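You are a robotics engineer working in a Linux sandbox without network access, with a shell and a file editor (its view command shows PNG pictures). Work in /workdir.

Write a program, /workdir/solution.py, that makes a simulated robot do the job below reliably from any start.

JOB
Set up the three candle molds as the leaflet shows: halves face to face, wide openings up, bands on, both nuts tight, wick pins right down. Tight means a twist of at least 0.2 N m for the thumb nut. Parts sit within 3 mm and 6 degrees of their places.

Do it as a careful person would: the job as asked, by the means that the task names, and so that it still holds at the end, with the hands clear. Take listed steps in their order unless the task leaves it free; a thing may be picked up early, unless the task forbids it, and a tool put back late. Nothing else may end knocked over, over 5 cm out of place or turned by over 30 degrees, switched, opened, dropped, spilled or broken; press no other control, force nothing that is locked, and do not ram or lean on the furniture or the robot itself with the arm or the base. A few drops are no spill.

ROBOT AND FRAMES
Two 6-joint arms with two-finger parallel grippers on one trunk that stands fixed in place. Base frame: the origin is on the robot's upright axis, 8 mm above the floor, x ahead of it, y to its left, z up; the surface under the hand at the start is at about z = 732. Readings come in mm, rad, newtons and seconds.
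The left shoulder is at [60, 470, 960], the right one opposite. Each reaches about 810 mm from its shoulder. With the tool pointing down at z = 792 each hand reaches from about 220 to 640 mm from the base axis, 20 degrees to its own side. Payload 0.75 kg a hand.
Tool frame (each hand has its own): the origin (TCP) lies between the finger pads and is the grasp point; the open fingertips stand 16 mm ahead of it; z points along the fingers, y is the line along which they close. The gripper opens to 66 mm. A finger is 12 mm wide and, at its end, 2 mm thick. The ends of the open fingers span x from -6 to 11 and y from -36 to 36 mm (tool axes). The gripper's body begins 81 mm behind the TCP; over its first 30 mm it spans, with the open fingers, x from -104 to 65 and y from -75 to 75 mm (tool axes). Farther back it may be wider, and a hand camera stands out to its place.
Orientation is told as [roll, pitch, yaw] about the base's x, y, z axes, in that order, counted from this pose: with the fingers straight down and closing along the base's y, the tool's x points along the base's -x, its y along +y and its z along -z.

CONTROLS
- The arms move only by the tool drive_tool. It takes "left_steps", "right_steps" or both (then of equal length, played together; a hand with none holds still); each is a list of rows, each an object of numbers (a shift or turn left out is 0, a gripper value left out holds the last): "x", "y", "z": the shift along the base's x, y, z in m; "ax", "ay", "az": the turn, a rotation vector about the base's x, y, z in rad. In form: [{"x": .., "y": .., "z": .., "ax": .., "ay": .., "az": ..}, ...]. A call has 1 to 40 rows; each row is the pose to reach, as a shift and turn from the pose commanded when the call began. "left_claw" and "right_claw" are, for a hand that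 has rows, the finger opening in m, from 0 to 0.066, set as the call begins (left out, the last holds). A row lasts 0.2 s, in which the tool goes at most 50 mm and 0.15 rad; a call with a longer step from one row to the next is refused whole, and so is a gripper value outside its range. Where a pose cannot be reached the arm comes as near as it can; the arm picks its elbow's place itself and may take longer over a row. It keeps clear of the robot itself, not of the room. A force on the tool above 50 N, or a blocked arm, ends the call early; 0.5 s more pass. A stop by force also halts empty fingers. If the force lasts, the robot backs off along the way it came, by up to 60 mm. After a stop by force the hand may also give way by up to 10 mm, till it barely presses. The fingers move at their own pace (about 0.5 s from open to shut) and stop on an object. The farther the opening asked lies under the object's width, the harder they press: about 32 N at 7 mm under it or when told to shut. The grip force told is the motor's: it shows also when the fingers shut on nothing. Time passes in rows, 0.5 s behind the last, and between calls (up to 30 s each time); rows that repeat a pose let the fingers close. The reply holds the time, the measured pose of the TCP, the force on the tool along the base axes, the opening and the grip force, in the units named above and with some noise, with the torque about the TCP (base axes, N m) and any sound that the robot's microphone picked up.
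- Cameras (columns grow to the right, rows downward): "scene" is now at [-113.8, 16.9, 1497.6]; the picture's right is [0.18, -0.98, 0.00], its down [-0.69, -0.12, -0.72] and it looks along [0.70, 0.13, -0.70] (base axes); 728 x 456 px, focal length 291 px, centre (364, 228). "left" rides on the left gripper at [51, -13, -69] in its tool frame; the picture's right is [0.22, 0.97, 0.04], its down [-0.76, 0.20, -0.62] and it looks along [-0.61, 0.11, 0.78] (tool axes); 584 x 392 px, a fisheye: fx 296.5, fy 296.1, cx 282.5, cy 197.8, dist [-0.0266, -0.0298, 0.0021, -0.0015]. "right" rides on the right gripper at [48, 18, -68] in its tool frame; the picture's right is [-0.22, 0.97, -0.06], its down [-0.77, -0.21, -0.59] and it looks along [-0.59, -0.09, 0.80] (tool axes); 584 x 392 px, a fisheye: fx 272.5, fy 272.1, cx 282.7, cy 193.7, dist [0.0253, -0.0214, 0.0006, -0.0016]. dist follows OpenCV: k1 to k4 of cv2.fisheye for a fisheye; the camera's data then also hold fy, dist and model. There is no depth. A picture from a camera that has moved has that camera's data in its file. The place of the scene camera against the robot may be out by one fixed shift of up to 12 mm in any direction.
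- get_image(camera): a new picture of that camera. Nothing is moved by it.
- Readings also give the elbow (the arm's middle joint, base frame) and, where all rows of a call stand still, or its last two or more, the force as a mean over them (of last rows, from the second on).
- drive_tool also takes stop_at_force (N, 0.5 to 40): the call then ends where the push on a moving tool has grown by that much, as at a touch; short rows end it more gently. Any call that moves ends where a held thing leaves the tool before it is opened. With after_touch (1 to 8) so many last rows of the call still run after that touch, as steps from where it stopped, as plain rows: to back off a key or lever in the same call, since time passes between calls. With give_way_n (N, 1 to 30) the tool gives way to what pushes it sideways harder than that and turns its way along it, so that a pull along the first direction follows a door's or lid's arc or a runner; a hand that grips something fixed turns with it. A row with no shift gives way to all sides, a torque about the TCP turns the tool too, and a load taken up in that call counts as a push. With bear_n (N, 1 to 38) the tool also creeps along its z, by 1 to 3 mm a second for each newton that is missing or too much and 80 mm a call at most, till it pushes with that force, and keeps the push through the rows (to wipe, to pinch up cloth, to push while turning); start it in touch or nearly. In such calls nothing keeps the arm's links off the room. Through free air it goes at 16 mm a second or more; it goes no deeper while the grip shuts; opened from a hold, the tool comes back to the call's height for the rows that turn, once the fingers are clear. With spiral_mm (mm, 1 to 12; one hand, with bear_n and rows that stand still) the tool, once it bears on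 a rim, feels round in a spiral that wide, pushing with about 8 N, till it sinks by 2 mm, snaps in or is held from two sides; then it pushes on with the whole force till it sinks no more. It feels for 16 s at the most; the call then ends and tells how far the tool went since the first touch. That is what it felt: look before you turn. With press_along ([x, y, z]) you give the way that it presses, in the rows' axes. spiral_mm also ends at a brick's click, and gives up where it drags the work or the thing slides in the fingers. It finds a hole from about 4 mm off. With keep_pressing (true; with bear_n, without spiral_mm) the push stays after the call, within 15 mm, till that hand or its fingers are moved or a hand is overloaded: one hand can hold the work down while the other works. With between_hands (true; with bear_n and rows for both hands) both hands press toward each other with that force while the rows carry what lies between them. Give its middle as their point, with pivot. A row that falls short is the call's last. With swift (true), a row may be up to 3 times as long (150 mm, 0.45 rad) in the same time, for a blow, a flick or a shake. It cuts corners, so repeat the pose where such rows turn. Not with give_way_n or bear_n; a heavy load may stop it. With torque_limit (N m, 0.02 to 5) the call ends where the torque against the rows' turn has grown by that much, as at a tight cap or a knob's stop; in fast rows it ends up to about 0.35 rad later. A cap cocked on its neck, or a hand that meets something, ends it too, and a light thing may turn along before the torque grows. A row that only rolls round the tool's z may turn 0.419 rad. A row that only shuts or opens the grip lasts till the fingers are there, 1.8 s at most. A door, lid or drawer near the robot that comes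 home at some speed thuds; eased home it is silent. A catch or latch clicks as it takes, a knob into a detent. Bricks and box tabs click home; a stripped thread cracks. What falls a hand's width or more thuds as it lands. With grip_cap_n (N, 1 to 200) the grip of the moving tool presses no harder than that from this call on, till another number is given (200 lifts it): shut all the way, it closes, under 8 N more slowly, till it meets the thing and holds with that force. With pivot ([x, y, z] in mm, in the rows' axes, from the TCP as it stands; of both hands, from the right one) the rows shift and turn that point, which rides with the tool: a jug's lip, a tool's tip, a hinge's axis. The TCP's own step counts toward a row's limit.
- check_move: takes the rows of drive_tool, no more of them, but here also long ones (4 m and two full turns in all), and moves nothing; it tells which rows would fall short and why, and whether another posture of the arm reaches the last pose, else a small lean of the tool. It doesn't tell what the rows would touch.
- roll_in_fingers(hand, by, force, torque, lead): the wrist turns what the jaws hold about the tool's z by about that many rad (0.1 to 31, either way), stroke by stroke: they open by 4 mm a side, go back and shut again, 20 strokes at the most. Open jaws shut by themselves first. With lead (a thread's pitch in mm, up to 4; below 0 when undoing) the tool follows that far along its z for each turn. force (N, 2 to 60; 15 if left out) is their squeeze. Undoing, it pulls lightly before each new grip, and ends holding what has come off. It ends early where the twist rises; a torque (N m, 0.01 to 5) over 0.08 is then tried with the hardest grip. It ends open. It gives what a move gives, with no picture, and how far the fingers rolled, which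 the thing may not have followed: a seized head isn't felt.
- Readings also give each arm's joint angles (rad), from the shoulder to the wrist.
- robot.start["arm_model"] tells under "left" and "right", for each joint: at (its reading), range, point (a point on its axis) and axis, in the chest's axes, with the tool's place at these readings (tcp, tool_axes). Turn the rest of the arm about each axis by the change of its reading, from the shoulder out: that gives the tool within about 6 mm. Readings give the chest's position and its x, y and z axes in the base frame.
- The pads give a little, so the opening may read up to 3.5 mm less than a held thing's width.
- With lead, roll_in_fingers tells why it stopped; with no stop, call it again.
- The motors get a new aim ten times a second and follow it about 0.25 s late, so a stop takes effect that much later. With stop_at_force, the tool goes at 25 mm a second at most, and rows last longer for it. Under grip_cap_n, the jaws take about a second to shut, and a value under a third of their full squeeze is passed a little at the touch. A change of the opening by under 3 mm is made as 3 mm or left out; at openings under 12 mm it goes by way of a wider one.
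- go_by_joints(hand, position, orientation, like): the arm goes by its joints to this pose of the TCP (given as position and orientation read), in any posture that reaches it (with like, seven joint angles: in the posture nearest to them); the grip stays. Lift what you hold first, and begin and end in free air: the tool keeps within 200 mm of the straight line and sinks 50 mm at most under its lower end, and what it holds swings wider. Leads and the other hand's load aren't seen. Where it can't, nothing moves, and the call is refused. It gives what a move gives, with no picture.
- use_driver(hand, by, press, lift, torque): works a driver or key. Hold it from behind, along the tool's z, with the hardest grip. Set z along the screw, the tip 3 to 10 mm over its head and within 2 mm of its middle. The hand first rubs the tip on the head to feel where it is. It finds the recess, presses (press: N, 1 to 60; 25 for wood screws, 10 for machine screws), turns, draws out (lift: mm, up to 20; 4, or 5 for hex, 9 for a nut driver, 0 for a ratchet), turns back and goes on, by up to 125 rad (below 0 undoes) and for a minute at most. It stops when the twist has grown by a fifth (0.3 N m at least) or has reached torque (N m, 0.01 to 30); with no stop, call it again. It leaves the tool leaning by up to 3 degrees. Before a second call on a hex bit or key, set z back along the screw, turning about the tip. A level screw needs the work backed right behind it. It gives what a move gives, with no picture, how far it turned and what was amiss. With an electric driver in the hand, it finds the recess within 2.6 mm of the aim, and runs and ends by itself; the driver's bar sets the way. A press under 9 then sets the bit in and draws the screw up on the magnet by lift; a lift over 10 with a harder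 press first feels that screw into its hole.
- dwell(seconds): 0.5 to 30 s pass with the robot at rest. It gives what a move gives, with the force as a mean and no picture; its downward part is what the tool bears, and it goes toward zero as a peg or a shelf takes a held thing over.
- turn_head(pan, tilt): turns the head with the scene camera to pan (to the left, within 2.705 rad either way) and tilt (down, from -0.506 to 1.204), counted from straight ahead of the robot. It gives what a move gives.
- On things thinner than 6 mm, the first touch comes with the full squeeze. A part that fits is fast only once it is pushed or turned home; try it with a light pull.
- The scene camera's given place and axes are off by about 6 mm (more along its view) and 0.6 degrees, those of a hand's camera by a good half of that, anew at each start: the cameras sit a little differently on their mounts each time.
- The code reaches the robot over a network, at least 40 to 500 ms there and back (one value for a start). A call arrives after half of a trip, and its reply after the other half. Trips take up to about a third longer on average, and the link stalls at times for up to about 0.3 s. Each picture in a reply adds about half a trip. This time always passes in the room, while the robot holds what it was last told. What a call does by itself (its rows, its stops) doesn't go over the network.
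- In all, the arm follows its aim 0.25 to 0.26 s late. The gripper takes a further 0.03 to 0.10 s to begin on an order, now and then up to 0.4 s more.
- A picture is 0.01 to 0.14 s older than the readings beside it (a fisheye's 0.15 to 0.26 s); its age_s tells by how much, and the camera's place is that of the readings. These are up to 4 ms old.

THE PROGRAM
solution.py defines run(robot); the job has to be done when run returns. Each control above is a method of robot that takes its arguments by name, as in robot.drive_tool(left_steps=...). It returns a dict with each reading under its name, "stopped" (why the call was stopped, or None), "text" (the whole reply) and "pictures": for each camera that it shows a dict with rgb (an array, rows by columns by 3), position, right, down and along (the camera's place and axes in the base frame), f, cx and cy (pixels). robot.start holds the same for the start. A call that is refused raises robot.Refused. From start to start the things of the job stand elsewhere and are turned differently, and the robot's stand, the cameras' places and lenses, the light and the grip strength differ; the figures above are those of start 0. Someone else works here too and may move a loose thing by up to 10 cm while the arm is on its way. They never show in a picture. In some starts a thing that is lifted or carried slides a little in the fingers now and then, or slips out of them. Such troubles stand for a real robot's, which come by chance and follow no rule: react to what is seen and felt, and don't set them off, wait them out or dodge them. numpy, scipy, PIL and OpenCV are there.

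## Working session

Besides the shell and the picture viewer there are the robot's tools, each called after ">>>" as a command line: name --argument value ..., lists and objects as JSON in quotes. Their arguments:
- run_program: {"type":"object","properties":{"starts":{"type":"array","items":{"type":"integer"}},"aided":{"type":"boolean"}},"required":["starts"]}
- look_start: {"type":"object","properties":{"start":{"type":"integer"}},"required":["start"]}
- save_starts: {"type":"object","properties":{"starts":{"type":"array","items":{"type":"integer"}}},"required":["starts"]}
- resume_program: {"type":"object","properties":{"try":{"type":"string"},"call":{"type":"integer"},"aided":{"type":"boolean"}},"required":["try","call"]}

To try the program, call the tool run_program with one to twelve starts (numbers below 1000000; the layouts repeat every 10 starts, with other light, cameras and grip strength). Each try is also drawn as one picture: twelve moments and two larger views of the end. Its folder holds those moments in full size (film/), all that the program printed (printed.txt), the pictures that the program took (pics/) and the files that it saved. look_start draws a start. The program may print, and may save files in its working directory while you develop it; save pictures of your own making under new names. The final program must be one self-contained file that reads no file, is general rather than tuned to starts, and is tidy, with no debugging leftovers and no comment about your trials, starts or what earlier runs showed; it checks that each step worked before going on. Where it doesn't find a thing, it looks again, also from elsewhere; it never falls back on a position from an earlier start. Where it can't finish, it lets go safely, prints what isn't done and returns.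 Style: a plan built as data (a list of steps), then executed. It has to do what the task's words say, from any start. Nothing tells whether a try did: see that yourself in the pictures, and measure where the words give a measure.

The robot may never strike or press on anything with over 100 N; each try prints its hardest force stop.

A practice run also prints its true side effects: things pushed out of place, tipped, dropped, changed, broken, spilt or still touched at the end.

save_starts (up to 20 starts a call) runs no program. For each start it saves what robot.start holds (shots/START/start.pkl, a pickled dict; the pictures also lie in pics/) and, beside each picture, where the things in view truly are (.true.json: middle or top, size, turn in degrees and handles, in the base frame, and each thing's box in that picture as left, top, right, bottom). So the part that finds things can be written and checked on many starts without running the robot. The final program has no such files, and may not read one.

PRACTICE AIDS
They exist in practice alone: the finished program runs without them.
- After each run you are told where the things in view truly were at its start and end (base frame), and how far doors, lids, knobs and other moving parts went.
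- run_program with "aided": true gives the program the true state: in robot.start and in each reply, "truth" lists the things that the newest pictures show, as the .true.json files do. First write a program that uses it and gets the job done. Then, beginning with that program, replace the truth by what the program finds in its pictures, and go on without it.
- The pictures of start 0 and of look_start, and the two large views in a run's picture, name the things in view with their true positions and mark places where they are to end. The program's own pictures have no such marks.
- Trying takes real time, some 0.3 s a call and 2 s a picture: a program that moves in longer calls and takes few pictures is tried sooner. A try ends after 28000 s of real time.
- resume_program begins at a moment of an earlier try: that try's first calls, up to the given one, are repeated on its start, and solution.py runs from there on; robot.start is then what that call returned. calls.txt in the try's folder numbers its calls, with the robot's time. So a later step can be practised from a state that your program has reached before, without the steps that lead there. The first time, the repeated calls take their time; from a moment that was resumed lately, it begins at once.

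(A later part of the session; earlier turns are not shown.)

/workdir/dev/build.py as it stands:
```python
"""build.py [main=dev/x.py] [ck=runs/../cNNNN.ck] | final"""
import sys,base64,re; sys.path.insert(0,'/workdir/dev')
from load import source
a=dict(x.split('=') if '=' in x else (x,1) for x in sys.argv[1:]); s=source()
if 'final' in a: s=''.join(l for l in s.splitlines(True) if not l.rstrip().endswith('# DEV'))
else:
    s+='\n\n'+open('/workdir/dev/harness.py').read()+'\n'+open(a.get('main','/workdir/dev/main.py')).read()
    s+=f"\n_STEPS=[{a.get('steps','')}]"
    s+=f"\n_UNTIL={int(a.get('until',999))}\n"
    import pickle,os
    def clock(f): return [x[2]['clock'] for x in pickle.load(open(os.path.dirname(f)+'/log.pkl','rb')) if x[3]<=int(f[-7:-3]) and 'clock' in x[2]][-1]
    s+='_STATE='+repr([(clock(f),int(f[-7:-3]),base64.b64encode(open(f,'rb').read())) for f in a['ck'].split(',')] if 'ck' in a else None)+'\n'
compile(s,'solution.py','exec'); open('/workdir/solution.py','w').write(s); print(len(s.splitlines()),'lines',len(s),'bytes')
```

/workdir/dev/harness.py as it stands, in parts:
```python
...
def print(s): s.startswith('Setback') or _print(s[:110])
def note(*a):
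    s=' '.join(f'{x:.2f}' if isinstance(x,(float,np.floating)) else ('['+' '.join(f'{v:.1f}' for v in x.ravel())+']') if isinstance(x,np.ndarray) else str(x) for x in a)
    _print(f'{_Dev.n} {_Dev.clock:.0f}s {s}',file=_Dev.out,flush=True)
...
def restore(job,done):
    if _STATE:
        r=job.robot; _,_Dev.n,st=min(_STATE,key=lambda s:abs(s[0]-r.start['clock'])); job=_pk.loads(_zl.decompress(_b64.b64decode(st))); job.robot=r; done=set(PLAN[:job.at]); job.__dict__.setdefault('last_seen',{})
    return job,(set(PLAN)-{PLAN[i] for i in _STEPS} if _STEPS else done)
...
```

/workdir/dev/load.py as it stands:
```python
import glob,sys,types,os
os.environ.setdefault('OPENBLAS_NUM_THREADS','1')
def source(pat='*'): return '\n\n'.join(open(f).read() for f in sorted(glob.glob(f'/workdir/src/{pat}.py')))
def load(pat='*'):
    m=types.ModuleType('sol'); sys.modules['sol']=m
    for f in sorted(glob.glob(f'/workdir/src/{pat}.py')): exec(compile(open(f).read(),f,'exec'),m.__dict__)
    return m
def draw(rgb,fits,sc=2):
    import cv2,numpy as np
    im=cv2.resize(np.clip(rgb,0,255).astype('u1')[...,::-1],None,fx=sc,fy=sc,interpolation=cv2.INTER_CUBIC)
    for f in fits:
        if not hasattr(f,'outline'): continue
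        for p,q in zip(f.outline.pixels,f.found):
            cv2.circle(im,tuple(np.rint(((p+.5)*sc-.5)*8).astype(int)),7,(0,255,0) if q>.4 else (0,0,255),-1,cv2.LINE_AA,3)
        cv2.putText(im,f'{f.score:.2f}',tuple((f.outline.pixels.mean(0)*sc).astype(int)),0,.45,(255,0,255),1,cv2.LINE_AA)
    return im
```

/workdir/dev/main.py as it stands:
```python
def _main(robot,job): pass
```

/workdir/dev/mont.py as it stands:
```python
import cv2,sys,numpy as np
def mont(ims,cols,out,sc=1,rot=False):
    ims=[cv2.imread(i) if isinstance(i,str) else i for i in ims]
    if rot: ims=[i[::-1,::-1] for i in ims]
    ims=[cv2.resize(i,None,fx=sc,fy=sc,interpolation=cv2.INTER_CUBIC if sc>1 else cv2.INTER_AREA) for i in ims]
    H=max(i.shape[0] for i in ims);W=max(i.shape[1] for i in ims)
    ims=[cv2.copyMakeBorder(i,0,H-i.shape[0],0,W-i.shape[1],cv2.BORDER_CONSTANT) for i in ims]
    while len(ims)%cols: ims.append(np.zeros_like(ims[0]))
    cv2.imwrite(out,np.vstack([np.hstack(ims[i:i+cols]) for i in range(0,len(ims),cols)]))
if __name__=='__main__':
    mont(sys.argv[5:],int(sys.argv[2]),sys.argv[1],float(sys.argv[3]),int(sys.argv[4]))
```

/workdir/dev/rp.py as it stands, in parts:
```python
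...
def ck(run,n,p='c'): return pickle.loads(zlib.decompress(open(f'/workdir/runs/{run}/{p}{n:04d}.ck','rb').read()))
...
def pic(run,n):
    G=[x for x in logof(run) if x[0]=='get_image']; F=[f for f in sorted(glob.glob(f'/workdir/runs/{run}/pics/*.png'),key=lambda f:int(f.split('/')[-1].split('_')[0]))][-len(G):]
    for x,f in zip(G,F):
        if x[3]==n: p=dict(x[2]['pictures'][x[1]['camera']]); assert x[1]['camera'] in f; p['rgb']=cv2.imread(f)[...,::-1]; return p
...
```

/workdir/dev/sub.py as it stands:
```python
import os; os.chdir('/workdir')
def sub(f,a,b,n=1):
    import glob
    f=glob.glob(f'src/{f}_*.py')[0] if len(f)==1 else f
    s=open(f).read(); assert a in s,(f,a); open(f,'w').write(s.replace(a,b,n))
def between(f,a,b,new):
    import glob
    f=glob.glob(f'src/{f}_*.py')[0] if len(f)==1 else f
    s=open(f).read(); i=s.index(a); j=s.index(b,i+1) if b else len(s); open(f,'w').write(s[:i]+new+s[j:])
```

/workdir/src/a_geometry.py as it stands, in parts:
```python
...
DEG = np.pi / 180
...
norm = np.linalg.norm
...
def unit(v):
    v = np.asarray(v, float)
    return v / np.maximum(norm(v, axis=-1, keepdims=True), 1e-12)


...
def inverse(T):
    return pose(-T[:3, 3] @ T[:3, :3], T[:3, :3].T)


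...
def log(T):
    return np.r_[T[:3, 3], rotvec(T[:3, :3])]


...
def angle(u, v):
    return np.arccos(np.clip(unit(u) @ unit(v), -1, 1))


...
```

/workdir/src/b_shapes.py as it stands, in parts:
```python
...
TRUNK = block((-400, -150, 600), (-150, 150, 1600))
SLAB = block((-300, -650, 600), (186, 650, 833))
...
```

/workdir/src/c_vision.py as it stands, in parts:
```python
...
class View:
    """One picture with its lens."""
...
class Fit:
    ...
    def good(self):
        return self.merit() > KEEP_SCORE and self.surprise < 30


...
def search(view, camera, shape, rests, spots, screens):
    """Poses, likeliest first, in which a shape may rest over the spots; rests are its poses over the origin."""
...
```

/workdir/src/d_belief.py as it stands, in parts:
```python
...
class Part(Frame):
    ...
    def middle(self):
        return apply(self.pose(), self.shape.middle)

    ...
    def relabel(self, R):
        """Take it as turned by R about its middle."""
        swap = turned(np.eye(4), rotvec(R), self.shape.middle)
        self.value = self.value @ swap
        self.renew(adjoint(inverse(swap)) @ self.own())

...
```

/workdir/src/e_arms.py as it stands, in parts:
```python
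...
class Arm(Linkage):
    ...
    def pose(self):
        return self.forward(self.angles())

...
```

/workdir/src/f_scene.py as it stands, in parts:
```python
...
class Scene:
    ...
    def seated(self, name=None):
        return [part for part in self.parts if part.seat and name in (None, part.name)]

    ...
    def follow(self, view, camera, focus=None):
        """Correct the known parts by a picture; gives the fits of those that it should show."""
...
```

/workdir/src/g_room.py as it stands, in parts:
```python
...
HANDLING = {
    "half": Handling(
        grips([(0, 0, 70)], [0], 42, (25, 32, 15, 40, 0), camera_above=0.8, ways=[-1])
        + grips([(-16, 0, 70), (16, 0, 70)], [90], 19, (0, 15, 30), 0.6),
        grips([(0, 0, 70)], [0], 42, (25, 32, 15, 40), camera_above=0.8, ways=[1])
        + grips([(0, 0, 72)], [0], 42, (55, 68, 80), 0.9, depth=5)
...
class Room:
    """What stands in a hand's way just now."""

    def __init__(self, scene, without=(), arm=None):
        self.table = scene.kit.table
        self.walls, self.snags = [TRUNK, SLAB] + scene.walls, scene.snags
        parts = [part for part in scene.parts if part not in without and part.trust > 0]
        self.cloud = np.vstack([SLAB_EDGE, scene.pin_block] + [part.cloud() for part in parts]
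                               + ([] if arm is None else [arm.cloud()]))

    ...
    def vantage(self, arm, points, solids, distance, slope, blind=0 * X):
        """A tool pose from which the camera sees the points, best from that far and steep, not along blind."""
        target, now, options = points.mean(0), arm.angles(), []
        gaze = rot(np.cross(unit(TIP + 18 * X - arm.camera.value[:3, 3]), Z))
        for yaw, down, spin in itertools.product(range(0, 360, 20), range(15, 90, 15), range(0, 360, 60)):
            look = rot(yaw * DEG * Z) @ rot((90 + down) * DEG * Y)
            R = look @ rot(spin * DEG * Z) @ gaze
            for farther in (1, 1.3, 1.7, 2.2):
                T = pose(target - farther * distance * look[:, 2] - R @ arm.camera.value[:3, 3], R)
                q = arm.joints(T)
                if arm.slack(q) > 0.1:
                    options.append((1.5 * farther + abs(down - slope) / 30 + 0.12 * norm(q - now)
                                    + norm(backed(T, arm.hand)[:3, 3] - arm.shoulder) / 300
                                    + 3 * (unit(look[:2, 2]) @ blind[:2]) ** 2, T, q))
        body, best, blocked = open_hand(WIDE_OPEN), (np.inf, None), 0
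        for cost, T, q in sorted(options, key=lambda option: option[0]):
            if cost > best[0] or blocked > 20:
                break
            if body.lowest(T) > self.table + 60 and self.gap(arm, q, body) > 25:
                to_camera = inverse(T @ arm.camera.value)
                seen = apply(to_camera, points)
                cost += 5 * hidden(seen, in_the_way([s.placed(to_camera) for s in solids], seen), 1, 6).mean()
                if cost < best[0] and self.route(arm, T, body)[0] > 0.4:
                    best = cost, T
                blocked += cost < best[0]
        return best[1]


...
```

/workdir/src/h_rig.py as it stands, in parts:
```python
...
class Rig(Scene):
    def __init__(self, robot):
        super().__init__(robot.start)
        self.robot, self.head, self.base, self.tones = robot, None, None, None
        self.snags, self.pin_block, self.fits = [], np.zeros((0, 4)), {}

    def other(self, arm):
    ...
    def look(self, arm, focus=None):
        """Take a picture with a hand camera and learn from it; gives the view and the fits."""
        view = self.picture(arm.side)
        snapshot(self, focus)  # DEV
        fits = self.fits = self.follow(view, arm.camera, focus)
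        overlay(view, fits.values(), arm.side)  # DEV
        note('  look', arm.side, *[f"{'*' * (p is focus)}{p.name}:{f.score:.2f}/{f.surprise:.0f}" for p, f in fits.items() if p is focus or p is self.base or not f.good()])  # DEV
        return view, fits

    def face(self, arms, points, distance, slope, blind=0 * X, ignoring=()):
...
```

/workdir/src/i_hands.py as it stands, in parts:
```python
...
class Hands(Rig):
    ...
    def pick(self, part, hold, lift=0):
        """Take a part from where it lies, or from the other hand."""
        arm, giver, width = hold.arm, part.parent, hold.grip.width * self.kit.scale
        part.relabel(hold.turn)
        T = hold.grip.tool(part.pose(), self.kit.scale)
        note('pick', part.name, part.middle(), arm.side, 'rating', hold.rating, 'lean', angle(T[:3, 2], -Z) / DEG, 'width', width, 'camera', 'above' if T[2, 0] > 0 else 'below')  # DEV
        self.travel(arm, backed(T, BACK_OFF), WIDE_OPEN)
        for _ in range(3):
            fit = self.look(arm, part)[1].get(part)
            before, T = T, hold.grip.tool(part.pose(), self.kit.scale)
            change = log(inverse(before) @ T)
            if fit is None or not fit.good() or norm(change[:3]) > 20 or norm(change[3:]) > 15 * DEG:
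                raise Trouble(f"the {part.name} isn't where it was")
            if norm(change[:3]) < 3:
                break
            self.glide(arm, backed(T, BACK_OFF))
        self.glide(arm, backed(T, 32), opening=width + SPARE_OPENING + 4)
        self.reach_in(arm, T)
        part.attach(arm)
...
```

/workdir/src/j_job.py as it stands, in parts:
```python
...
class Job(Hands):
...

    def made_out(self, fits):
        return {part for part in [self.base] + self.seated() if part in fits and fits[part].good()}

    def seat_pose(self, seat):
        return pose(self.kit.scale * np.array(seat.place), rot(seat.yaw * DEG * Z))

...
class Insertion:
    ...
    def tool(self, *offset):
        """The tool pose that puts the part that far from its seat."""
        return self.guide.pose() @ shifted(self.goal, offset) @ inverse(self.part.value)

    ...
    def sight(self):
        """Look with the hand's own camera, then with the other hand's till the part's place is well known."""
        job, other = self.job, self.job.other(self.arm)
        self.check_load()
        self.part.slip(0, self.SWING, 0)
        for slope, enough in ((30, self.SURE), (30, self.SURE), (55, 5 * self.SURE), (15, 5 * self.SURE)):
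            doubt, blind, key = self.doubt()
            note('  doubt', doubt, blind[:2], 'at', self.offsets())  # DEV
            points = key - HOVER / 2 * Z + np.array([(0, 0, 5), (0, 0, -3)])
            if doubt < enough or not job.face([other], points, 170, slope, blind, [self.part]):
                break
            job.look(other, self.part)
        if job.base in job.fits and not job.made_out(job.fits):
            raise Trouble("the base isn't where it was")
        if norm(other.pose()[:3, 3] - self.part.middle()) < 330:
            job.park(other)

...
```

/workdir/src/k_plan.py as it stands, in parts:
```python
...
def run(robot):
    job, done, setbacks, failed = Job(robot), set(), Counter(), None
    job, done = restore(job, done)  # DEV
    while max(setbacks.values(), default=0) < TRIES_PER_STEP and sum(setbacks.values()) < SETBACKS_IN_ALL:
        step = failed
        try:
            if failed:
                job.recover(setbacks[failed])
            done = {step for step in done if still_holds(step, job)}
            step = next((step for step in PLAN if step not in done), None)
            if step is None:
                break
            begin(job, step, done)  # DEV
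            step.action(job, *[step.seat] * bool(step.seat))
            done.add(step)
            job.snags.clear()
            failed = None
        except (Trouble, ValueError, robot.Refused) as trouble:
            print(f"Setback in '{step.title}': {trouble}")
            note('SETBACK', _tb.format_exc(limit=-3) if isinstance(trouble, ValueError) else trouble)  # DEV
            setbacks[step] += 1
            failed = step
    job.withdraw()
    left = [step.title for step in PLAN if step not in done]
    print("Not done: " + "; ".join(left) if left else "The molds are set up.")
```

View /workdir/v/a.png

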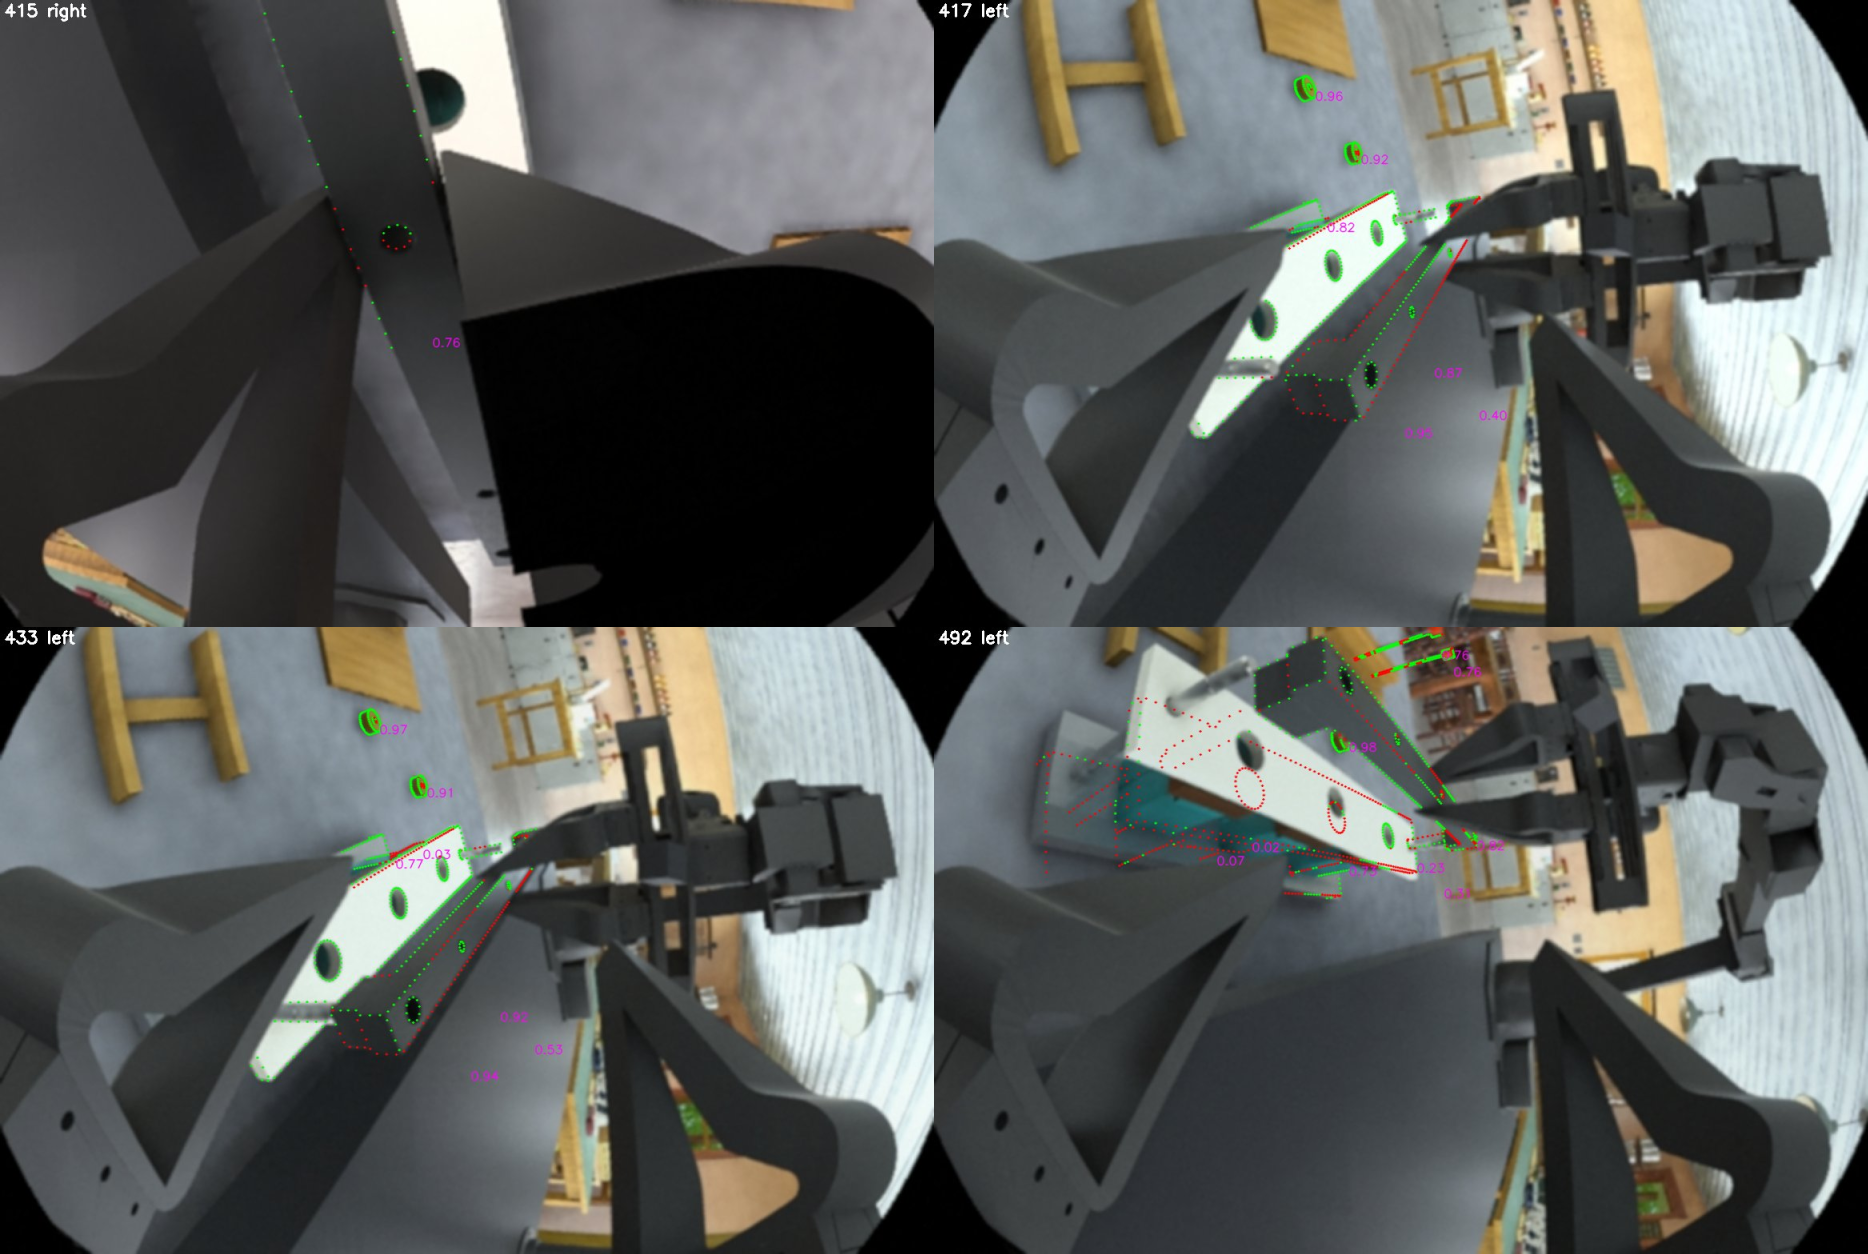

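```bash
cd /workdir; for d in runs/03[347]_*; do echo -n "$d "; sed -n '/===== 12/,$p' $d/trace.txt | grep " look " | grep -o "^[0-9]* \| plate:[0-9./]*" | tr -d '\n' | grep -o "[0-9]*  plate:[0-9./]*" | sed 's/  plate//' | tr '\n' ' '; echo; done | awk 'NF>1' | cut -c1-250; sed -n '/===== 15/,/===== 16/p' runs/037_start75/trace.txt | cut -c1-110 | cut -d' ' -f1,3- | grep -v "settle miss" | awk 'NR<=32 || NR>=66'; grep -B4 "SETBACK the pin" runs/037_start75/trace.txt | cut -c1-140
```

```text
runs/037_start75 492:0.23/5495 :0.27/2512 515:0.15/11518 :0.15/1537 541:0.14/3542 549:0.19/6552 :0.20/3562 564:0.79/93567 :0.79/94579 581:0.82/99584 :0.82/101592 594:0.81/80597 :0.80/80610 612:0.80/82615 :0.88/98625 
795 ===== 15 set the right nut on its stud cpu 230
797   look right *nut:0.98/1
797   turns nut 0.97 by 0 lead 0.39 up 1.00
797 pick nut [335.3 -263.7 738.0] right rating 1.00 lean 0.00 width 26.19 camera above
799   look right *nut:0.83/2
803   width 24.50 of 26.19
804 ===== holding cpu 231
805   look right *nut:0.87/1
808   look right *nut:0.84/0
808   doubt 1.63 [-1.0 0.0] at [-0.2 -3.0 17.7]
810   look left base:0.70/1 *nut:0.98/1
810   doubt 0.80 [-0.1 1.0] at [0.1 -2.2 17.8]
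813   look left base:0.77/28 *nut:0.81/0
813   doubt 0.66 [-0.8 -0.6] at [0.5 -2.8 17.7]
816   settled [0.4 -0.3 11.4] attempt 1
817   sink [-2.8 1.4 6.6]
822   settled [-1.1 -0.4 11.5] attempt 2
823   sink [-1.0 0.5 6.7]
825   look right *nut:0.85/0
825   doubt 0.70 [-0.8 -0.6] at [1.5 -0.1 13.1]
827   look left base:0.93/0 *nut:0.70/0
827   doubt 0.57 [-0.9 0.4] at [1.2 0.2 13.3]
829   settled [0.4 -0.4 9.7] attempt 3
830   sink [-0.6 -0.2 6.8]
832   settled [-0.3 -0.1 11.8] attempt 4
833   sink [-1.0 0.1 7.0]
835   look right *nut:0.83/0
835   doubt 0.62 [-1.0 0.1] at [0.5 -0.2 11.2]
837   look left *nut:0.99/0
837   doubt 0.58 [-0.7 0.7] at [0.5 -0.3 11.1]
839   settled [-0.3 -0.5 12.0] attempt 5
840   sink [-2.3 -0.3 6.8]
896   sink [-2.6 -0.4 6.7]
898   settled [-0.5 -0.2 11.9] attempt 2
899   sink [-2.5 0.7 6.7]
901   look right *nut:0.84/0
901   doubt 0.69 [-1.0 0.3] at [0.1 0.2 13.5]
903   look left *nut:0.73/1
903   doubt 0.63 [-0.2 1.0] at [0.1 0.3 13.3]
906   look left base:0.68/0 half:0.43/8 *nut:0.62/1 half:0.53/0
906   doubt 0.61 [-0.9 -0.4] at [0.3 0.4 13.4]
908   settled [-0.5 0.0 11.3] attempt 3
909   sink [-2.5 0.9 6.7]
911   settled [0.3 -0.0 12.1] attempt 4
912   sink [0.7 -0.1 0.3]
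913   home [0.8 -0.2 -1.5]
916   look right *nut:0.98/2
916   sits nut [0.8 0.5 -2.3] [0.1 1.1 0.2]
916 ===== 16 run the right nut down cpu 240
1157 2869s   look right *pin:0.85/0
1157 2869s   turns pin 0.81 by 0 lead 0.91 up 1.00
1157 2869s pick pin [572.5 -304.2 806.3] right rating 0.49 lean 30.00 width 14.03 camera below
1160 2884s   look right *pin:0.94/2
1160 2884s SETBACK the pin isn't where it was
--
1217 3041s   look right *pin:0.81/1
1217 3041s   turns pin 0.81 by 0 lead 0.91 up 1.00
1217 3041s pick pin [575.4 -248.1 806.7] right rating 0.51 lean 15.00 width 14.03 camera below
1220 3055s   look right *pin:0.94/4
1220 3055s SETBACK the pin isn't where it was
--
1268 3194s   look right *pin:0.90/3
1268 3194s   turns pin 0.90 by 0 lead 1.00 up 1.00
1268 3194s pick pin [583.6 -191.9 804.3] right rating 0.52 lean 15.00 width 14.03 camera below
1270 3206s   look right *pin:0.93/6
1270 3206s SETBACK the pin isn't where it was
--
1279 3242s   look right *pin:0.71/0
1279 3242s   turns pin 0.72 by 0 lead 0.87 up 1.00
1279 3242s pick pin [579.3 -193.6 804.7] right rating 0.53 lean 15.00 width 14.03 camera below
1282 3255s   look right *pin:0.92/5
1282 3255s SETBACK the pin isn't where it was
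```

```bash
cd /workdir; cat > dev/t_bias.py <<'E'
import re,glob,numpy as np
np.set_printoptions(precision=2,suppress=True,linewidth=200)
D={}
for d in sorted(glob.glob('runs/03[347]_*')):
    step=None; cur=None; arm=None; cam=None
    for l in open(d+'/trace.txt'):
        m=re.search(r'===== (\d+) ',l)
        if m: step=int(m[1])
        m=re.search(r' pick .*\] (left|right) rating',l)
        if m: arm=m[1]
        m=re.search(r' (settled|sink|home) \[(.*?)\]',l)
        if not m: continue
        v=np.array(m[2].split(),float).reshape(-1,3).mean(0)
        if m[1]=='settled': cur=dict(s=v,k=[],ok=False); D.setdefault((step,arm),[]).append(cur)
        elif m[1]=='sink': cur['k'].append(v)
        else: cur['ok']=True; cur['h']=v
for key,A in sorted(D.items()):
    ok=[a for a in A if a['ok']]; no=[a for a in A if not a['ok'] and a['k']]
    f=lambda L:(np.mean(L,0)[:2],np.std(L,0)[:2]) if L else ''
    print(key,len(ok),len(no),'ok: settled',*f([a['s'] for a in ok]),'sink',*f([a['k'][0] for a in ok]),'| no: settled',*f([a['s'] for a in no]),'sink',*f([a['k'][0] for a in no]))
E
python3 dev/t_bias.py; cd dev; cat > t_pin.py <<'E'
from rp import *
for run,n in (('037_start75',1160),('037_start75',1220),('037_start75',1270),('037_start73',834),('037_start78',965)):
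    j=ck(run,n,'l'); p=j.focus; arm=min(j.arms,key=lambda a:norm(a.pose()[:3,3]-p.middle())); A=p.pose()
    j.follow(View(pic(run,n)),arm.camera,p); print(log(inverse(A)@p.pose())*(1,1,1,57,57,57))
E
python3 t_pin.py
```

```text
(2, 'left') 32 8 ok: settled [-0.24 -6.94] [0.53 0.58] sink [-0.31 -7.15] [0.44 0.78] | no: settled [-0.04 -6.89] [0.56 0.3 ] sink [ 0.57 -6.06] [0.7  0.59]
(3, 'left') 32 8 ok: settled [-0.06 -6.97] [0.7  0.79] sink [-0.18 -6.82] [0.45 0.71] | no: settled [-0.21 -7.28] [0.59 0.45] sink [ 1.14 -6.17] [0.56 0.78]
(4, 'left') 29 20 ok: settled [-0.39 -6.87] [0.72 0.62] sink [-0.07 -7.08] [0.65 0.84] | no: settled [-0.28 -6.91] [0.79 0.71] sink [ 0.92 -6.41] [1.03 0.73]
(4, 'right') 3 3 ok: settled [-0.47 -6.65] [0.46 0.32] sink [-0.73 -5.92] [0.33 0.29] | no: settled [-0.83 -6.63] [1.48 0.25] sink [-1.2  -6.63] [0.73 0.16]
(5, 'left') 32 10 ok: settled [-0.01  0.06] [0.59 0.4 ] sink [-0. -0.] [0.53 0.42] | no: settled [ 0.07 -0.05] [0.43 0.41] sink [0.83 0.8 ] [0.98 0.27]
(6, 'left') 32 9 ok: settled [-0.23 -0.09] [0.6  0.61] sink [-0.2   0.07] [0.44 0.49] | no: settled [0.1 0.1] [0.66 0.56] sink [1.76 0.44] [0.93 0.44]
(7, 'left') 32 10 ok: settled [ 0.09 -0.01] [0.58 0.39] sink [-0.24  0.02] [0.57 0.34] | no: settled [0.09 0.14] [0.36 0.31] sink [1.18 0.25] [0.69 0.2 ]
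(8, 'right') 32 21 ok: settled [0.09 0.18] [0.79 0.74] sink [-0.04  0.19] [0.9  0.81] | no: settled [ 0.11 -0.03] [0.59 0.7 ] sink [-1.41 -0.04] [1.01 0.75]
(9, 'left') 3 0 ok: settled [ 0.13 -0.27] [0.25 0.15] sink [0.13 0.3 ] [0.17 0.64] | no: settled sink
(9, 'right') 29 3 ok: settled [-0.03  0.06] [0.58 0.38] sink [0.23 0.25] [0.84 0.6 ] | no: settled [-0.3  -0.18] [0.22 0.22] sink [-0.9  1.3] [0.14 1.03]
(10, 'left') 3 0 ok: settled [-0.13  0.32] [0.41 0.55] sink [-0.03  0.17] [0.25 0.5 ] | no: settled sink
(10, 'right') 29 0 ok: settled [0.05 0.14] [0.57 0.49] sink [-0.14  0.2 ] [0.67 0.65] | no: settled sink
(11, 'left') 32 8 ok: settled [-0.25  0.17] [0.59 0.62] sink [0.19 0.16] [0.58 0.64] | no: settled [0.04 0.47] [0.69 0.83] sink [0.62 0.43] [0.35 1.09]
(12, 'left') 22 14 ok: settled [-0.12  0.16] [0.85 0.75] sink [-0.02  0.34] [0.8  0.59] | no: settled [-0.02 -0.15] [0.98 0.58] sink [0.21 0.25] [0.86 0.95]
(12, 'right') 9 46 ok: settled [0.17 0.36] [0.74 0.41] sink [0.12 0.08] [0.53 0.39] | no: settled [ 0.16 -0.12] [0.7  0.55] sink [-1.13  0.35] [1.19 0.82]
(13, 'left') 31 2 ok: settled [-0.04  0.02] [0.45 0.38] sink [-0.13 -0.1 ] [0.43 0.42] | no: settled [-0.8 -0.2] [0.2 0.1] sink [0.65 0.7 ] [0.15 1.  ]
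(15, 'right') 31 65 ok: settled [0.04 0.15] [0.39 0.41] sink [ 0.24 -0.09] [0.48 0.53] | no: settled [-0.2   0.01] [0.51 0.65] sink [-1.36  0.55] [0.89 0.7 ]
(21, 'left') 3 0 ok: settled [ 0.43 -0.3 ] [0.12 0.37] sink [ 0.03 -0.2 ] [0.25 0.24] | no: settled sink
(21, 'right') 28 21 ok: settled [-0.04  0.23] [0.86 0.73] sink [-0.19 -0.04] [0.48 0.66] | no: settled [0.05 0.36] [1.   0.77] sink [-1.93  0.41] [1.77 1.06]
(22, 'left') 3 1 ok: settled [-0.07 -0.3 ] [0.12 0.14] sink [ 0.27 -0.1 ] [0.9  0.65] | no: settled [-1.2  0.2] [0. 0.] sink [2.3 0.5] [0. 0.]
(22, 'right') 28 8 ok: settled [0.09 0.02] [0.59 0.55] sink [0.08 0.19] [0.63 0.64] | no: settled [-0.17  0.35] [0.37 0.46] sink [-2.05  1.6 ] [1.13 1.3 ]
(23, 'left') 3 0 ok: settled [-0.67  0.67] [1.4  0.82] sink [0.63 0.1 ] [0.47 1.19] | no: settled sink
(23, 'right') 28 15 ok: settled [-0.09  0.03] [0.6  0.48] sink [-0.   -0.05] [0.69 0.7 ] | no: settled [ 0.01 -0.15] [0.62 0.85] sink [-1.77  0.39] [2.38 1.31]
[ -0.56   2.71  -1.32   1.73   0.04 -26.44]
[ -0.58  -1.36  -1.86   0.69   0.04 -19.11]
[ 5.39  7.16  1.42  2.65 -2.43 11.45]
[  0.54   2.98   2.43  -0.59   0.3  -13.21]
[ 4.89  4.93  2.54  0.76 -0.73  2.55]
```

```bash
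cd /workdir; cat >> dev/t_bias.py <<'E'
print()
for name,keys in (('nutR',[(15,'right')]),('nutL',[(13,'left')]),('halfL',[(s,'left') for s in range(2,8)]),('bandR',[(s,'right') for s in (8,9,10)]),('pinR',[(s,'right') for s in (21,22,23)]),('bridgeL',[(12,'left')]),('bridgeR',[(12,'right')])):
    A=sum((D[k] for k in keys),[])
    for ax in (0,1):
        x=np.array([a['s'][ax]-(-7 if ax and a['s'][1]<-4 else 0) for a in A]); ok=np.array([a['ok'] for a in A]); b=np.digitize(x,[-0.9,-0.5,-0.15,0.15,0.5,0.9])
        print(name,'xy'[ax],*[f'{ok[b==i].sum()}/{(b==i).sum()}' for i in range(7)])
E
python3 dev/t_bias.py | tail -14
```

```text
nutR x 0/4 2/12 7/27 12/29 4/13 5/8 1/3
nutR y 0/5 3/9 4/19 7/23 9/15 8/20 0/5
nutL x 2/3 0/1 9/9 9/9 7/7 4/4 0/0
nutL y 0/0 2/2 9/10 8/9 7/7 5/5 0/0
halfL x 19/24 28/39 46/57 34/46 27/40 24/33 11/15
halfL y 11/14 13/19 39/57 43/56 51/64 23/31 9/13
bandR x 5/5 11/15 15/20 19/24 22/27 10/11 8/12
bandR y 1/2 13/19 11/14 20/26 26/30 11/12 8/11
pinR x 6/9 6/12 22/33 19/27 14/22 13/17 4/8
pinR y 4/6 4/14 19/21 17/24 21/26 14/23 5/14
bridgeL x 2/4 4/6 4/8 2/3 3/4 6/8 1/3
bridgeL y 2/3 1/4 3/6 5/8 4/6 3/4 4/5
bridgeR x 1/3 0/3 1/12 2/13 1/5 3/10 1/9
bridgeR y 0/5 1/7 0/12 1/6 4/16 2/7 1/2
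```

```bash
cd /workdir && cp -r src old/src_037 && cd dev && cat > e4.py <<'E'
from sub import sub,between
sub('h','''        self.snags, self.pin_block, self.fits = [], np.zeros((0, 4)), {}
''','''        self.snags, self.poor_views, self.pin_block, self.fits = [], [], np.zeros((0, 4)), {}
''')
sub('h','''        return view, fits
''','''        if focus in fits and not fits[focus].good():
            self.poor_views.append(arm.camera.pose()[:3, 3])
        return view, fits
''')
sub('g','''        self.table = scene.kit.table
        self.walls, self.snags = [TRUNK, SLAB] + scene.walls, scene.snags
''','''        self.table, self.walls = scene.kit.table, [TRUNK, SLAB] + scene.walls
        self.snags, self.poor_views = scene.snags, scene.poor_views
''')
sub('g','''    """What stands in a hand's way just now."""''','''    """What stands in a hand's way just now. Places where a hand was caught or a camera saw badly are shunned."""''')
sub('g','''            for farther in (1, 1.3, 1.7, 2.2):
''','''            poor = sum(angle(target - place, look[:, 2]) < 28 * DEG for place in self.poor_views)
            for farther in (1, 1.3, 1.7, 2.2):
''')
sub('g','''                                    + 3 * (unit(look[:2, 2]) @ blind[:2]) ** 2, T, q))''','''                                    + 3 * (unit(look[:2, 2]) @ blind[:2]) ** 2 + 2 * poor, T, q))''')
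sub('k','''            job.snags.clear()
            failed = None
''','''            failed, job.snags, job.poor_views = None, [], []
''')
sub('j','''    def made_out(self, fits):
        return {part for part in [self.base] + self.seated() if part in fits and fits[part].good()}
''','''    def made_out(self, fits):
        """What fits of the base and the parts that it bears; nothing if the plate, which shows best, doesn't."""
        seen = {part for part in [self.base] + self.seated() if part in fits and fits[part].good()}
        return seen if seen >= fits.keys() & self.seated("plate") else set()
''')
sub('j','''(55, 5 * self.SURE), (15, 5 * self.SURE))''','''(55, 2.5 * self.SURE), (15, 2.5 * self.SURE))''')
sub('i','''            before, T = T, hold.grip.tool(part.pose(), self.kit.scale)
''','''            part.relabel(max(HANDLING[part.name].alike, key=lambda turn: np.vdot(part.pose()[:3, :3] @ turn, R)))
            before, T = T, hold.grip.tool(part.pose(), self.kit.scale)
''')
sub('i','''        T = hold.grip.tool(part.pose(), self.kit.scale)
        note('pick\'''','''        T, R = hold.grip.tool(part.pose(), self.kit.scale), part.pose()[:3, :3]
        note('pick\'''')
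sub('dev/harness.py',"job.__dict__.setdefault('last_seen',{})","job.__dict__.setdefault('last_seen',{}); job.__dict__.setdefault('poor_views',[])")
E
python3 e4.py; cd ..; grep -n "def angle" -A3 src/a_geometry.py; grep -n "def pose(self" -A4 src/d_belief.py; python3 dev/build.py ck=runs/037_start75/c0410.ck until=13; awk '$1>=222 && $1<=245' runs/037_start76/trace.txt | grep -v " look " | cut -c1-140; awk '$1>=1040 && $1<=1062' runs/037_start80/trace.txt | grep -v " look " | cut -c1-140;  awk '$1>=340 && $1<=358' runs/037_start80/trace.txt | grep -v " look " | cut -c1-140
```

```text
101:def angle(u, v):
102-    return np.arccos(np.clip(unit(u) @ unit(v), -1, 1))
103-
104-
77:    def pose(self):
78-        return self.value if self.parent is None else self.parent.pose() @ self.value
79-
80-    def jacobian(self):
81-        return self.own() + (0 if self.parent is None else adjoint(inverse(self.value)) @ self.parent.jacobian())
2736 lines 472789 bytes
222 639s   direct 0 stopover 0.03 take 0.05
222 639s pick half [762.0 310.3 792.0] left rating 0.05 lean 35.00 width 20.10 camera above
227 653s   reach miss [-4.9 -0.9 5.0] attempt 1 [0.7 -2.1 7.0 6.2 -7.0 -5.2]
228 655s SETBACK something is in the fingers' way
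235 682s ===== 7 stand the right front half against it cpu 112
237 689s   turns half 0.96 by 0 lead 0.13 up 1.00
240 704s   direct 0 stopover 0.03 take 0.05
240 704s pick half [761.8 310.3 792.2] left rating 0.05 lean 35.00 width 20.10 camera below
1046 2645s   reach miss [-6.6 1.7 -3.9] attempt 0 [0.6 4.7 -1.1 4.7 0.6 -4.3]
1047 2647s   reach miss [-7.6 -1.3 -4.7] attempt 1 [1.1 7.0 -2.4 -5.3 -0.1 -1.2]
1048 2649s SETBACK something is in the fingers' way
1056 2682s ===== 23 push the right wick pin right down cpu 219
1058 2691s   turns pin 0.96 by 0 lead 1.11 up 0.04
1060 2700s   turns pin 0.88 by 0 lead 1.02 up 0.12
1060 2700s pick pin [584.2 -249.3 739.4] right rating 0.31 lean 25.15 width 14.40 camera above
340 1008s   sink [-1.1 0.2 9.8 -1.1 0.2 9.8]
341 1010s   sink [-1.6 0.8 1.4 -1.6 0.7 1.4]
342 1011s   home [-1.9 -0.3 -0.2 -1.9 -0.3 -0.2]
345 1016s   sits band [-1.1 -0.3 -0.8 -1.1 -0.3 -0.7] [0.1 -0.2 0.1]
345 1016s ===== 9 slide the middle band on cpu 140
347 1026s   turns band 0.79 by 0 lead 0.09 up 1.00
347 1026s pick band [524.5 -141.8 748.1] right rating 0.45 lean 12.00 width 47.61 camera above
353 1046s TEXT heard: thud
355 1049s   width 46.60 of 47.61
356 1051s ===== holding cpu 144
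```

>>> resume_program --try "037_start75" --call 410 --aided true

```text
start 75: the program ran to its end; ended at 1324 s after 67 calls; force stops 0; side effects: none; picture: runs/038_start75/film.png
truly, at the start (base frame, mm): mold base middle [546.0, 67.0, 805.0], turned -93.0 degrees; mold half middle [325.0, 392.0, 778.0], turned -158.0 degrees; mold half middle [449.0, 591.0, 778.0], turned -2.0 degrees; mold half middle [359.0, 243.0, 778.0], turned -175.0 degrees; mold half middle [566.0, 446.0, 785.0], turned -61.0 degrees; mold half middle [639.0, 79.0, 778.0], turned -146.0 degrees; mold half middle [433.0, 278.0, 778.0], turned 176.0 degrees; mold band middle [538.0, -162.0, 749.0], turned 104.0 degrees; wick pin middle [590.0, -187.0, 807.0], turned -94.0 degrees; mold band middle [534.0, -257.0, 749.0], turned 76.0 degrees; wick pin middle [585.0, -243.0, 807.0], turned -94.0 degrees; mold band middle [577.0, -358.0, 747.0], turned 112.0 degrees; wick pin middle [581.0, -299.0, 807.0], turned -94.0 degrees; pouring plate middle [462.0, 56.0, 761.0], turned -91.0 degrees; pin bridge middle [317.0, 20.0, 748.0], turned -85.0 degrees; thumb nut middle [427.0, -181.0, 742.0], turned -109.0 degrees
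truly, at the end (base frame, mm): mold base middle [272.0, 16.0, 805.0], turned -89.0 degrees; mold half middle [261.0, 96.0, 785.0], turned 91.0 degrees; mold half middle [284.0, -63.0, 785.0], turned -89.0 degrees; mold half middle [262.0, 16.0, 785.0], turned 91.0 degrees; mold half middle [283.0, 17.0, 785.0], turned -89.0 degrees; mold half middle [263.0, -63.0, 785.0], turned 91.0 degrees; mold half middle [282.0, 96.0, 785.0], turned -89.0 degrees; mold band middle [273.0, -63.0, 811.0], turned 90.0 degrees; wick pin middle [590.0, -186.0, 807.0], turned -94.0 degrees; mold band middle [272.0, 16.0, 811.0], turned 91.0 degrees; wick pin middle [585.0, -242.0, 807.0], turned -94.0 degrees; mold band middle [271.0, 97.0, 811.0], turned 91.0 degrees; wick pin middle [581.0, -299.0, 807.0], turned -94.0 degrees; pouring plate middle [272.0, 15.0, 831.0], turned -89.0 degrees; pin bridge middle [272.0, 17.0, 847.0], turned 91.0 degrees; thumb nut middle [427.0, -181.0, 742.0], turned -109.0 degrees
```

```bash
cd /workdir && ls && wc -l src/* && cat dev/build.py && ls runs | tail -5
```

```text
dev
old
pics
runs
shots
solution.py
src
start0
v
   172 src/a_geometry.py
   236 src/b_shapes.py
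   276 src/c_vision.py
   172 src/d_belief.py
   138 src/e_arms.py
   232 src/f_scene.py
   214 src/g_room.py
   240 src/h_rig.py
   302 src/i_hands.py
   604 src/j_job.py
    61 src/k_plan.py
  2647 total
"""build.py [main=dev/x.py] [ck=runs/../cNNNN.ck] | final"""
import sys,base64,re; sys.path.insert(0,'/workdir/dev')
from load import source
a=dict(x.split('=') if '=' in x else (x,1) for x in sys.argv[1:]); s=source()
if 'final' in a: s=''.join(l for l in s.splitlines(True) if not l.rstrip().endswith('# DEV'))
else:
    s+='\n\n'+open('/workdir/dev/harness.py').read()+'\n'+open(a.get('main','/workdir/dev/main.py')).read()
    s+=f"\n_STEPS=[{a.get('steps','')}]"
    s+=f"\n_UNTIL={int(a.get('until',999))}\n"
    import pickle,os
    def clock(f): return [x[2]['clock'] for x in pickle.load(open(os.path.dirname(f)+'/log.pkl','rb')) if x[3]<=int(f[-7:-3]) and 'clock' in x[2]][-1]
    s+='_STATE='+repr([(clock(f),int(f[-7:-3]),base64.b64encode(open(f,'rb').read())) for f in a['ck'].split(',')] if 'ck' in a else None)+'\n'
compile(s,'solution.py','exec'); open('/workdir/solution.py','w').write(s); print(len(s.splitlines()),'lines',len(s),'bytes')
037_start78
037_start79
037_start80
037_start81
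038_start75
```

```bash
cd /workdir && cp -r src old/src_038 && python3 dev/build.py final && awk 'length>120' solution.py | head && grep -n "DEV\|debug\|open(" solution.py | head; python3 -m pyflakes solution.py 2>&1 | head; sed -n 1,60p solution.py; cat src/k_plan.py
```

```text
2633 lines 129884 bytes
python3.13: No module named pyflakes
import itertools
from collections import Counter, namedtuple
from contextlib import suppress
from functools import lru_cache

import cv2
import numpy as np
from scipy import ndimage
from scipy.linalg import block_diag
from scipy.spatial import ConvexHull, cKDTree

# --------------------------------------------------------------------------
# Poses (4 x 4 matrices, mm) and arm kinematics
# --------------------------------------------------------------------------

DEG = np.pi / 180
X, Y, Z = np.eye(3)
HANDS = ("left", "right")
TABLE_ROUGHLY = 736
TOOL_DOWN = np.diag([-1.0, 1.0, -1.0])
norm = np.linalg.norm
chance = np.random.default_rng(0)


def unit(v):
    v = np.asarray(v, float)
    return v / np.maximum(norm(v, axis=-1, keepdims=True), 1e-12)


def rot(vector):
    return cv2.Rodrigues(np.array(vector, float))[0]


def rotvec(R):
    axis = np.array([R[2, 1] - R[1, 2], R[0, 2] - R[2, 0], R[1, 0] - R[0, 1]]) / 2
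    sine, cosine = norm(axis), (np.trace(R) - 1) / 2
    if sine < 1e-6:
        return axis if cosine > 0 else np.pi * unit((R + np.eye(3))[np.argmax(np.diag(R))])
    return axis / sine * np.arctan2(sine, cosine)


def skew(v):
    return np.array([[0, -v[2], v[1]], [v[2], 0, -v[0]], [-v[1], v[0], 0]])


def pose(p=(0, 0, 0), R=None):
    T = np.eye(4)
    T[:3, 3] = p
    if R is not None:
        T[:3, :3] = R
    return T


def inverse(T):
    return pose(-T[:3, 3] @ T[:3, :3], T[:3, :3].T)


def apply(T, points):
    return np.asarray(points, float) @ T[:3, :3].T + T[:3, 3]

# --------------------------------------------------------------------------
# The plan, in the leaflet's order, and its execution
# --------------------------------------------------------------------------

Step = namedtuple("Step", "title action seat", defaults=[None])
MOLDS = dict(zip(("left", "middle", "right"), SOCKETS))
NUTS = {side: Seat("nut", (x, 0, 140.4), 0, 7.6) for side, x in zip(HANDS, STUDS)}
PLAN = [
    Step("find the parts", Job.survey),
    Step("bring the base within reach", Job.bring_base),
    *(Step(f"stand the {mold} rear half in the base", Job.fit, Seat("half", (x, 9.8, 8), 0, 12, (-7, -7, 3)))
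      for mold, x in MOLDS.items()),
    *(Step(f"stand the {mold} front half against it", Job.fit, Seat("half", (x, -9.5, 8), 180, 12, (-10, 0, 0)))
      for mold, x in MOLDS.items()),
    *(Step(f"slide the {mold} band on", Job.fit, Seat("band", (x, 0, 74), 0, 24)) for mold, x in MOLDS.items()),
    Step("lay the pouring plate over the studs", Job.fit, Seat("plate", (0, 0, 98), 0, 50)),
    Step("set the pin bridge on the plate", Job.fit, Seat("bridge", (0, 0, 106), 0, 42)),
    Step("set the left nut on its stud", Job.fit, NUTS["left"]),
    Step("run the left nut down", Job.run_down, NUTS["left"]),
    Step("set the right nut on its stud", Job.fit, NUTS["right"]),
    Step("run the right nut down", Job.run_down, NUTS["right"]),
    Step("bring the right nut onto the bridge", Job.touch_down, NUTS["right"]),
    Step("tighten the left nut", Job.tighten, NUTS["left"]),
    Step("tighten the right nut", Job.tighten, NUTS["right"]),
    Step("check that the left nut is still tight", Job.tighten, NUTS["left"]),
    *(Step(f"push the {mold} wick pin right down", Job.fit, Seat("pin", (x, 0, 10), 0, 122))
      for mold, x in MOLDS.items()),
]
TRIES_PER_STEP, SETBACKS_IN_ALL = 12, 50


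def still_holds(step, job):
    if step.action is Job.bring_base:
        return bool(job.seated()) or job.base_within_reach()
    return step.seat is None or job.occupant(step.seat) is not None


def run(robot):
    job, done, setbacks, failed = Job(robot), set(), Counter(), None
    job, done = restore(job, done)  # DEV
    while max(setbacks.values(), default=0) < TRIES_PER_STEP and sum(setbacks.values()) < SETBACKS_IN_ALL:
        step = failed
        try:
            if failed:
                job.recover(setbacks[failed])
            done = {step for step in done if still_holds(step, job)}
            step = next((step for step in PLAN if step not in done), None)
            if step is None:
                break
            begin(job, step, done)  # DEV
            step.action(job, *[step.seat] * bool(step.seat))
            done.add(step)
            failed, job.snags, job.poor_views = None, [], []
        except (Trouble, ValueError, robot.Refused) as trouble:
            print(f"Setback in '{step.title}': {trouble}")
            note('SETBACK', _tb.format_exc(limit=-3) if isinstance(trouble, ValueError) else trouble)  # DEV
            setbacks[step] += 1
            failed = step
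    job.withdraw()
    left = [step.title for step in PLAN if step not in done]
    print("Not done: " + "; ".join(left) if left else "The molds are set up.")
```

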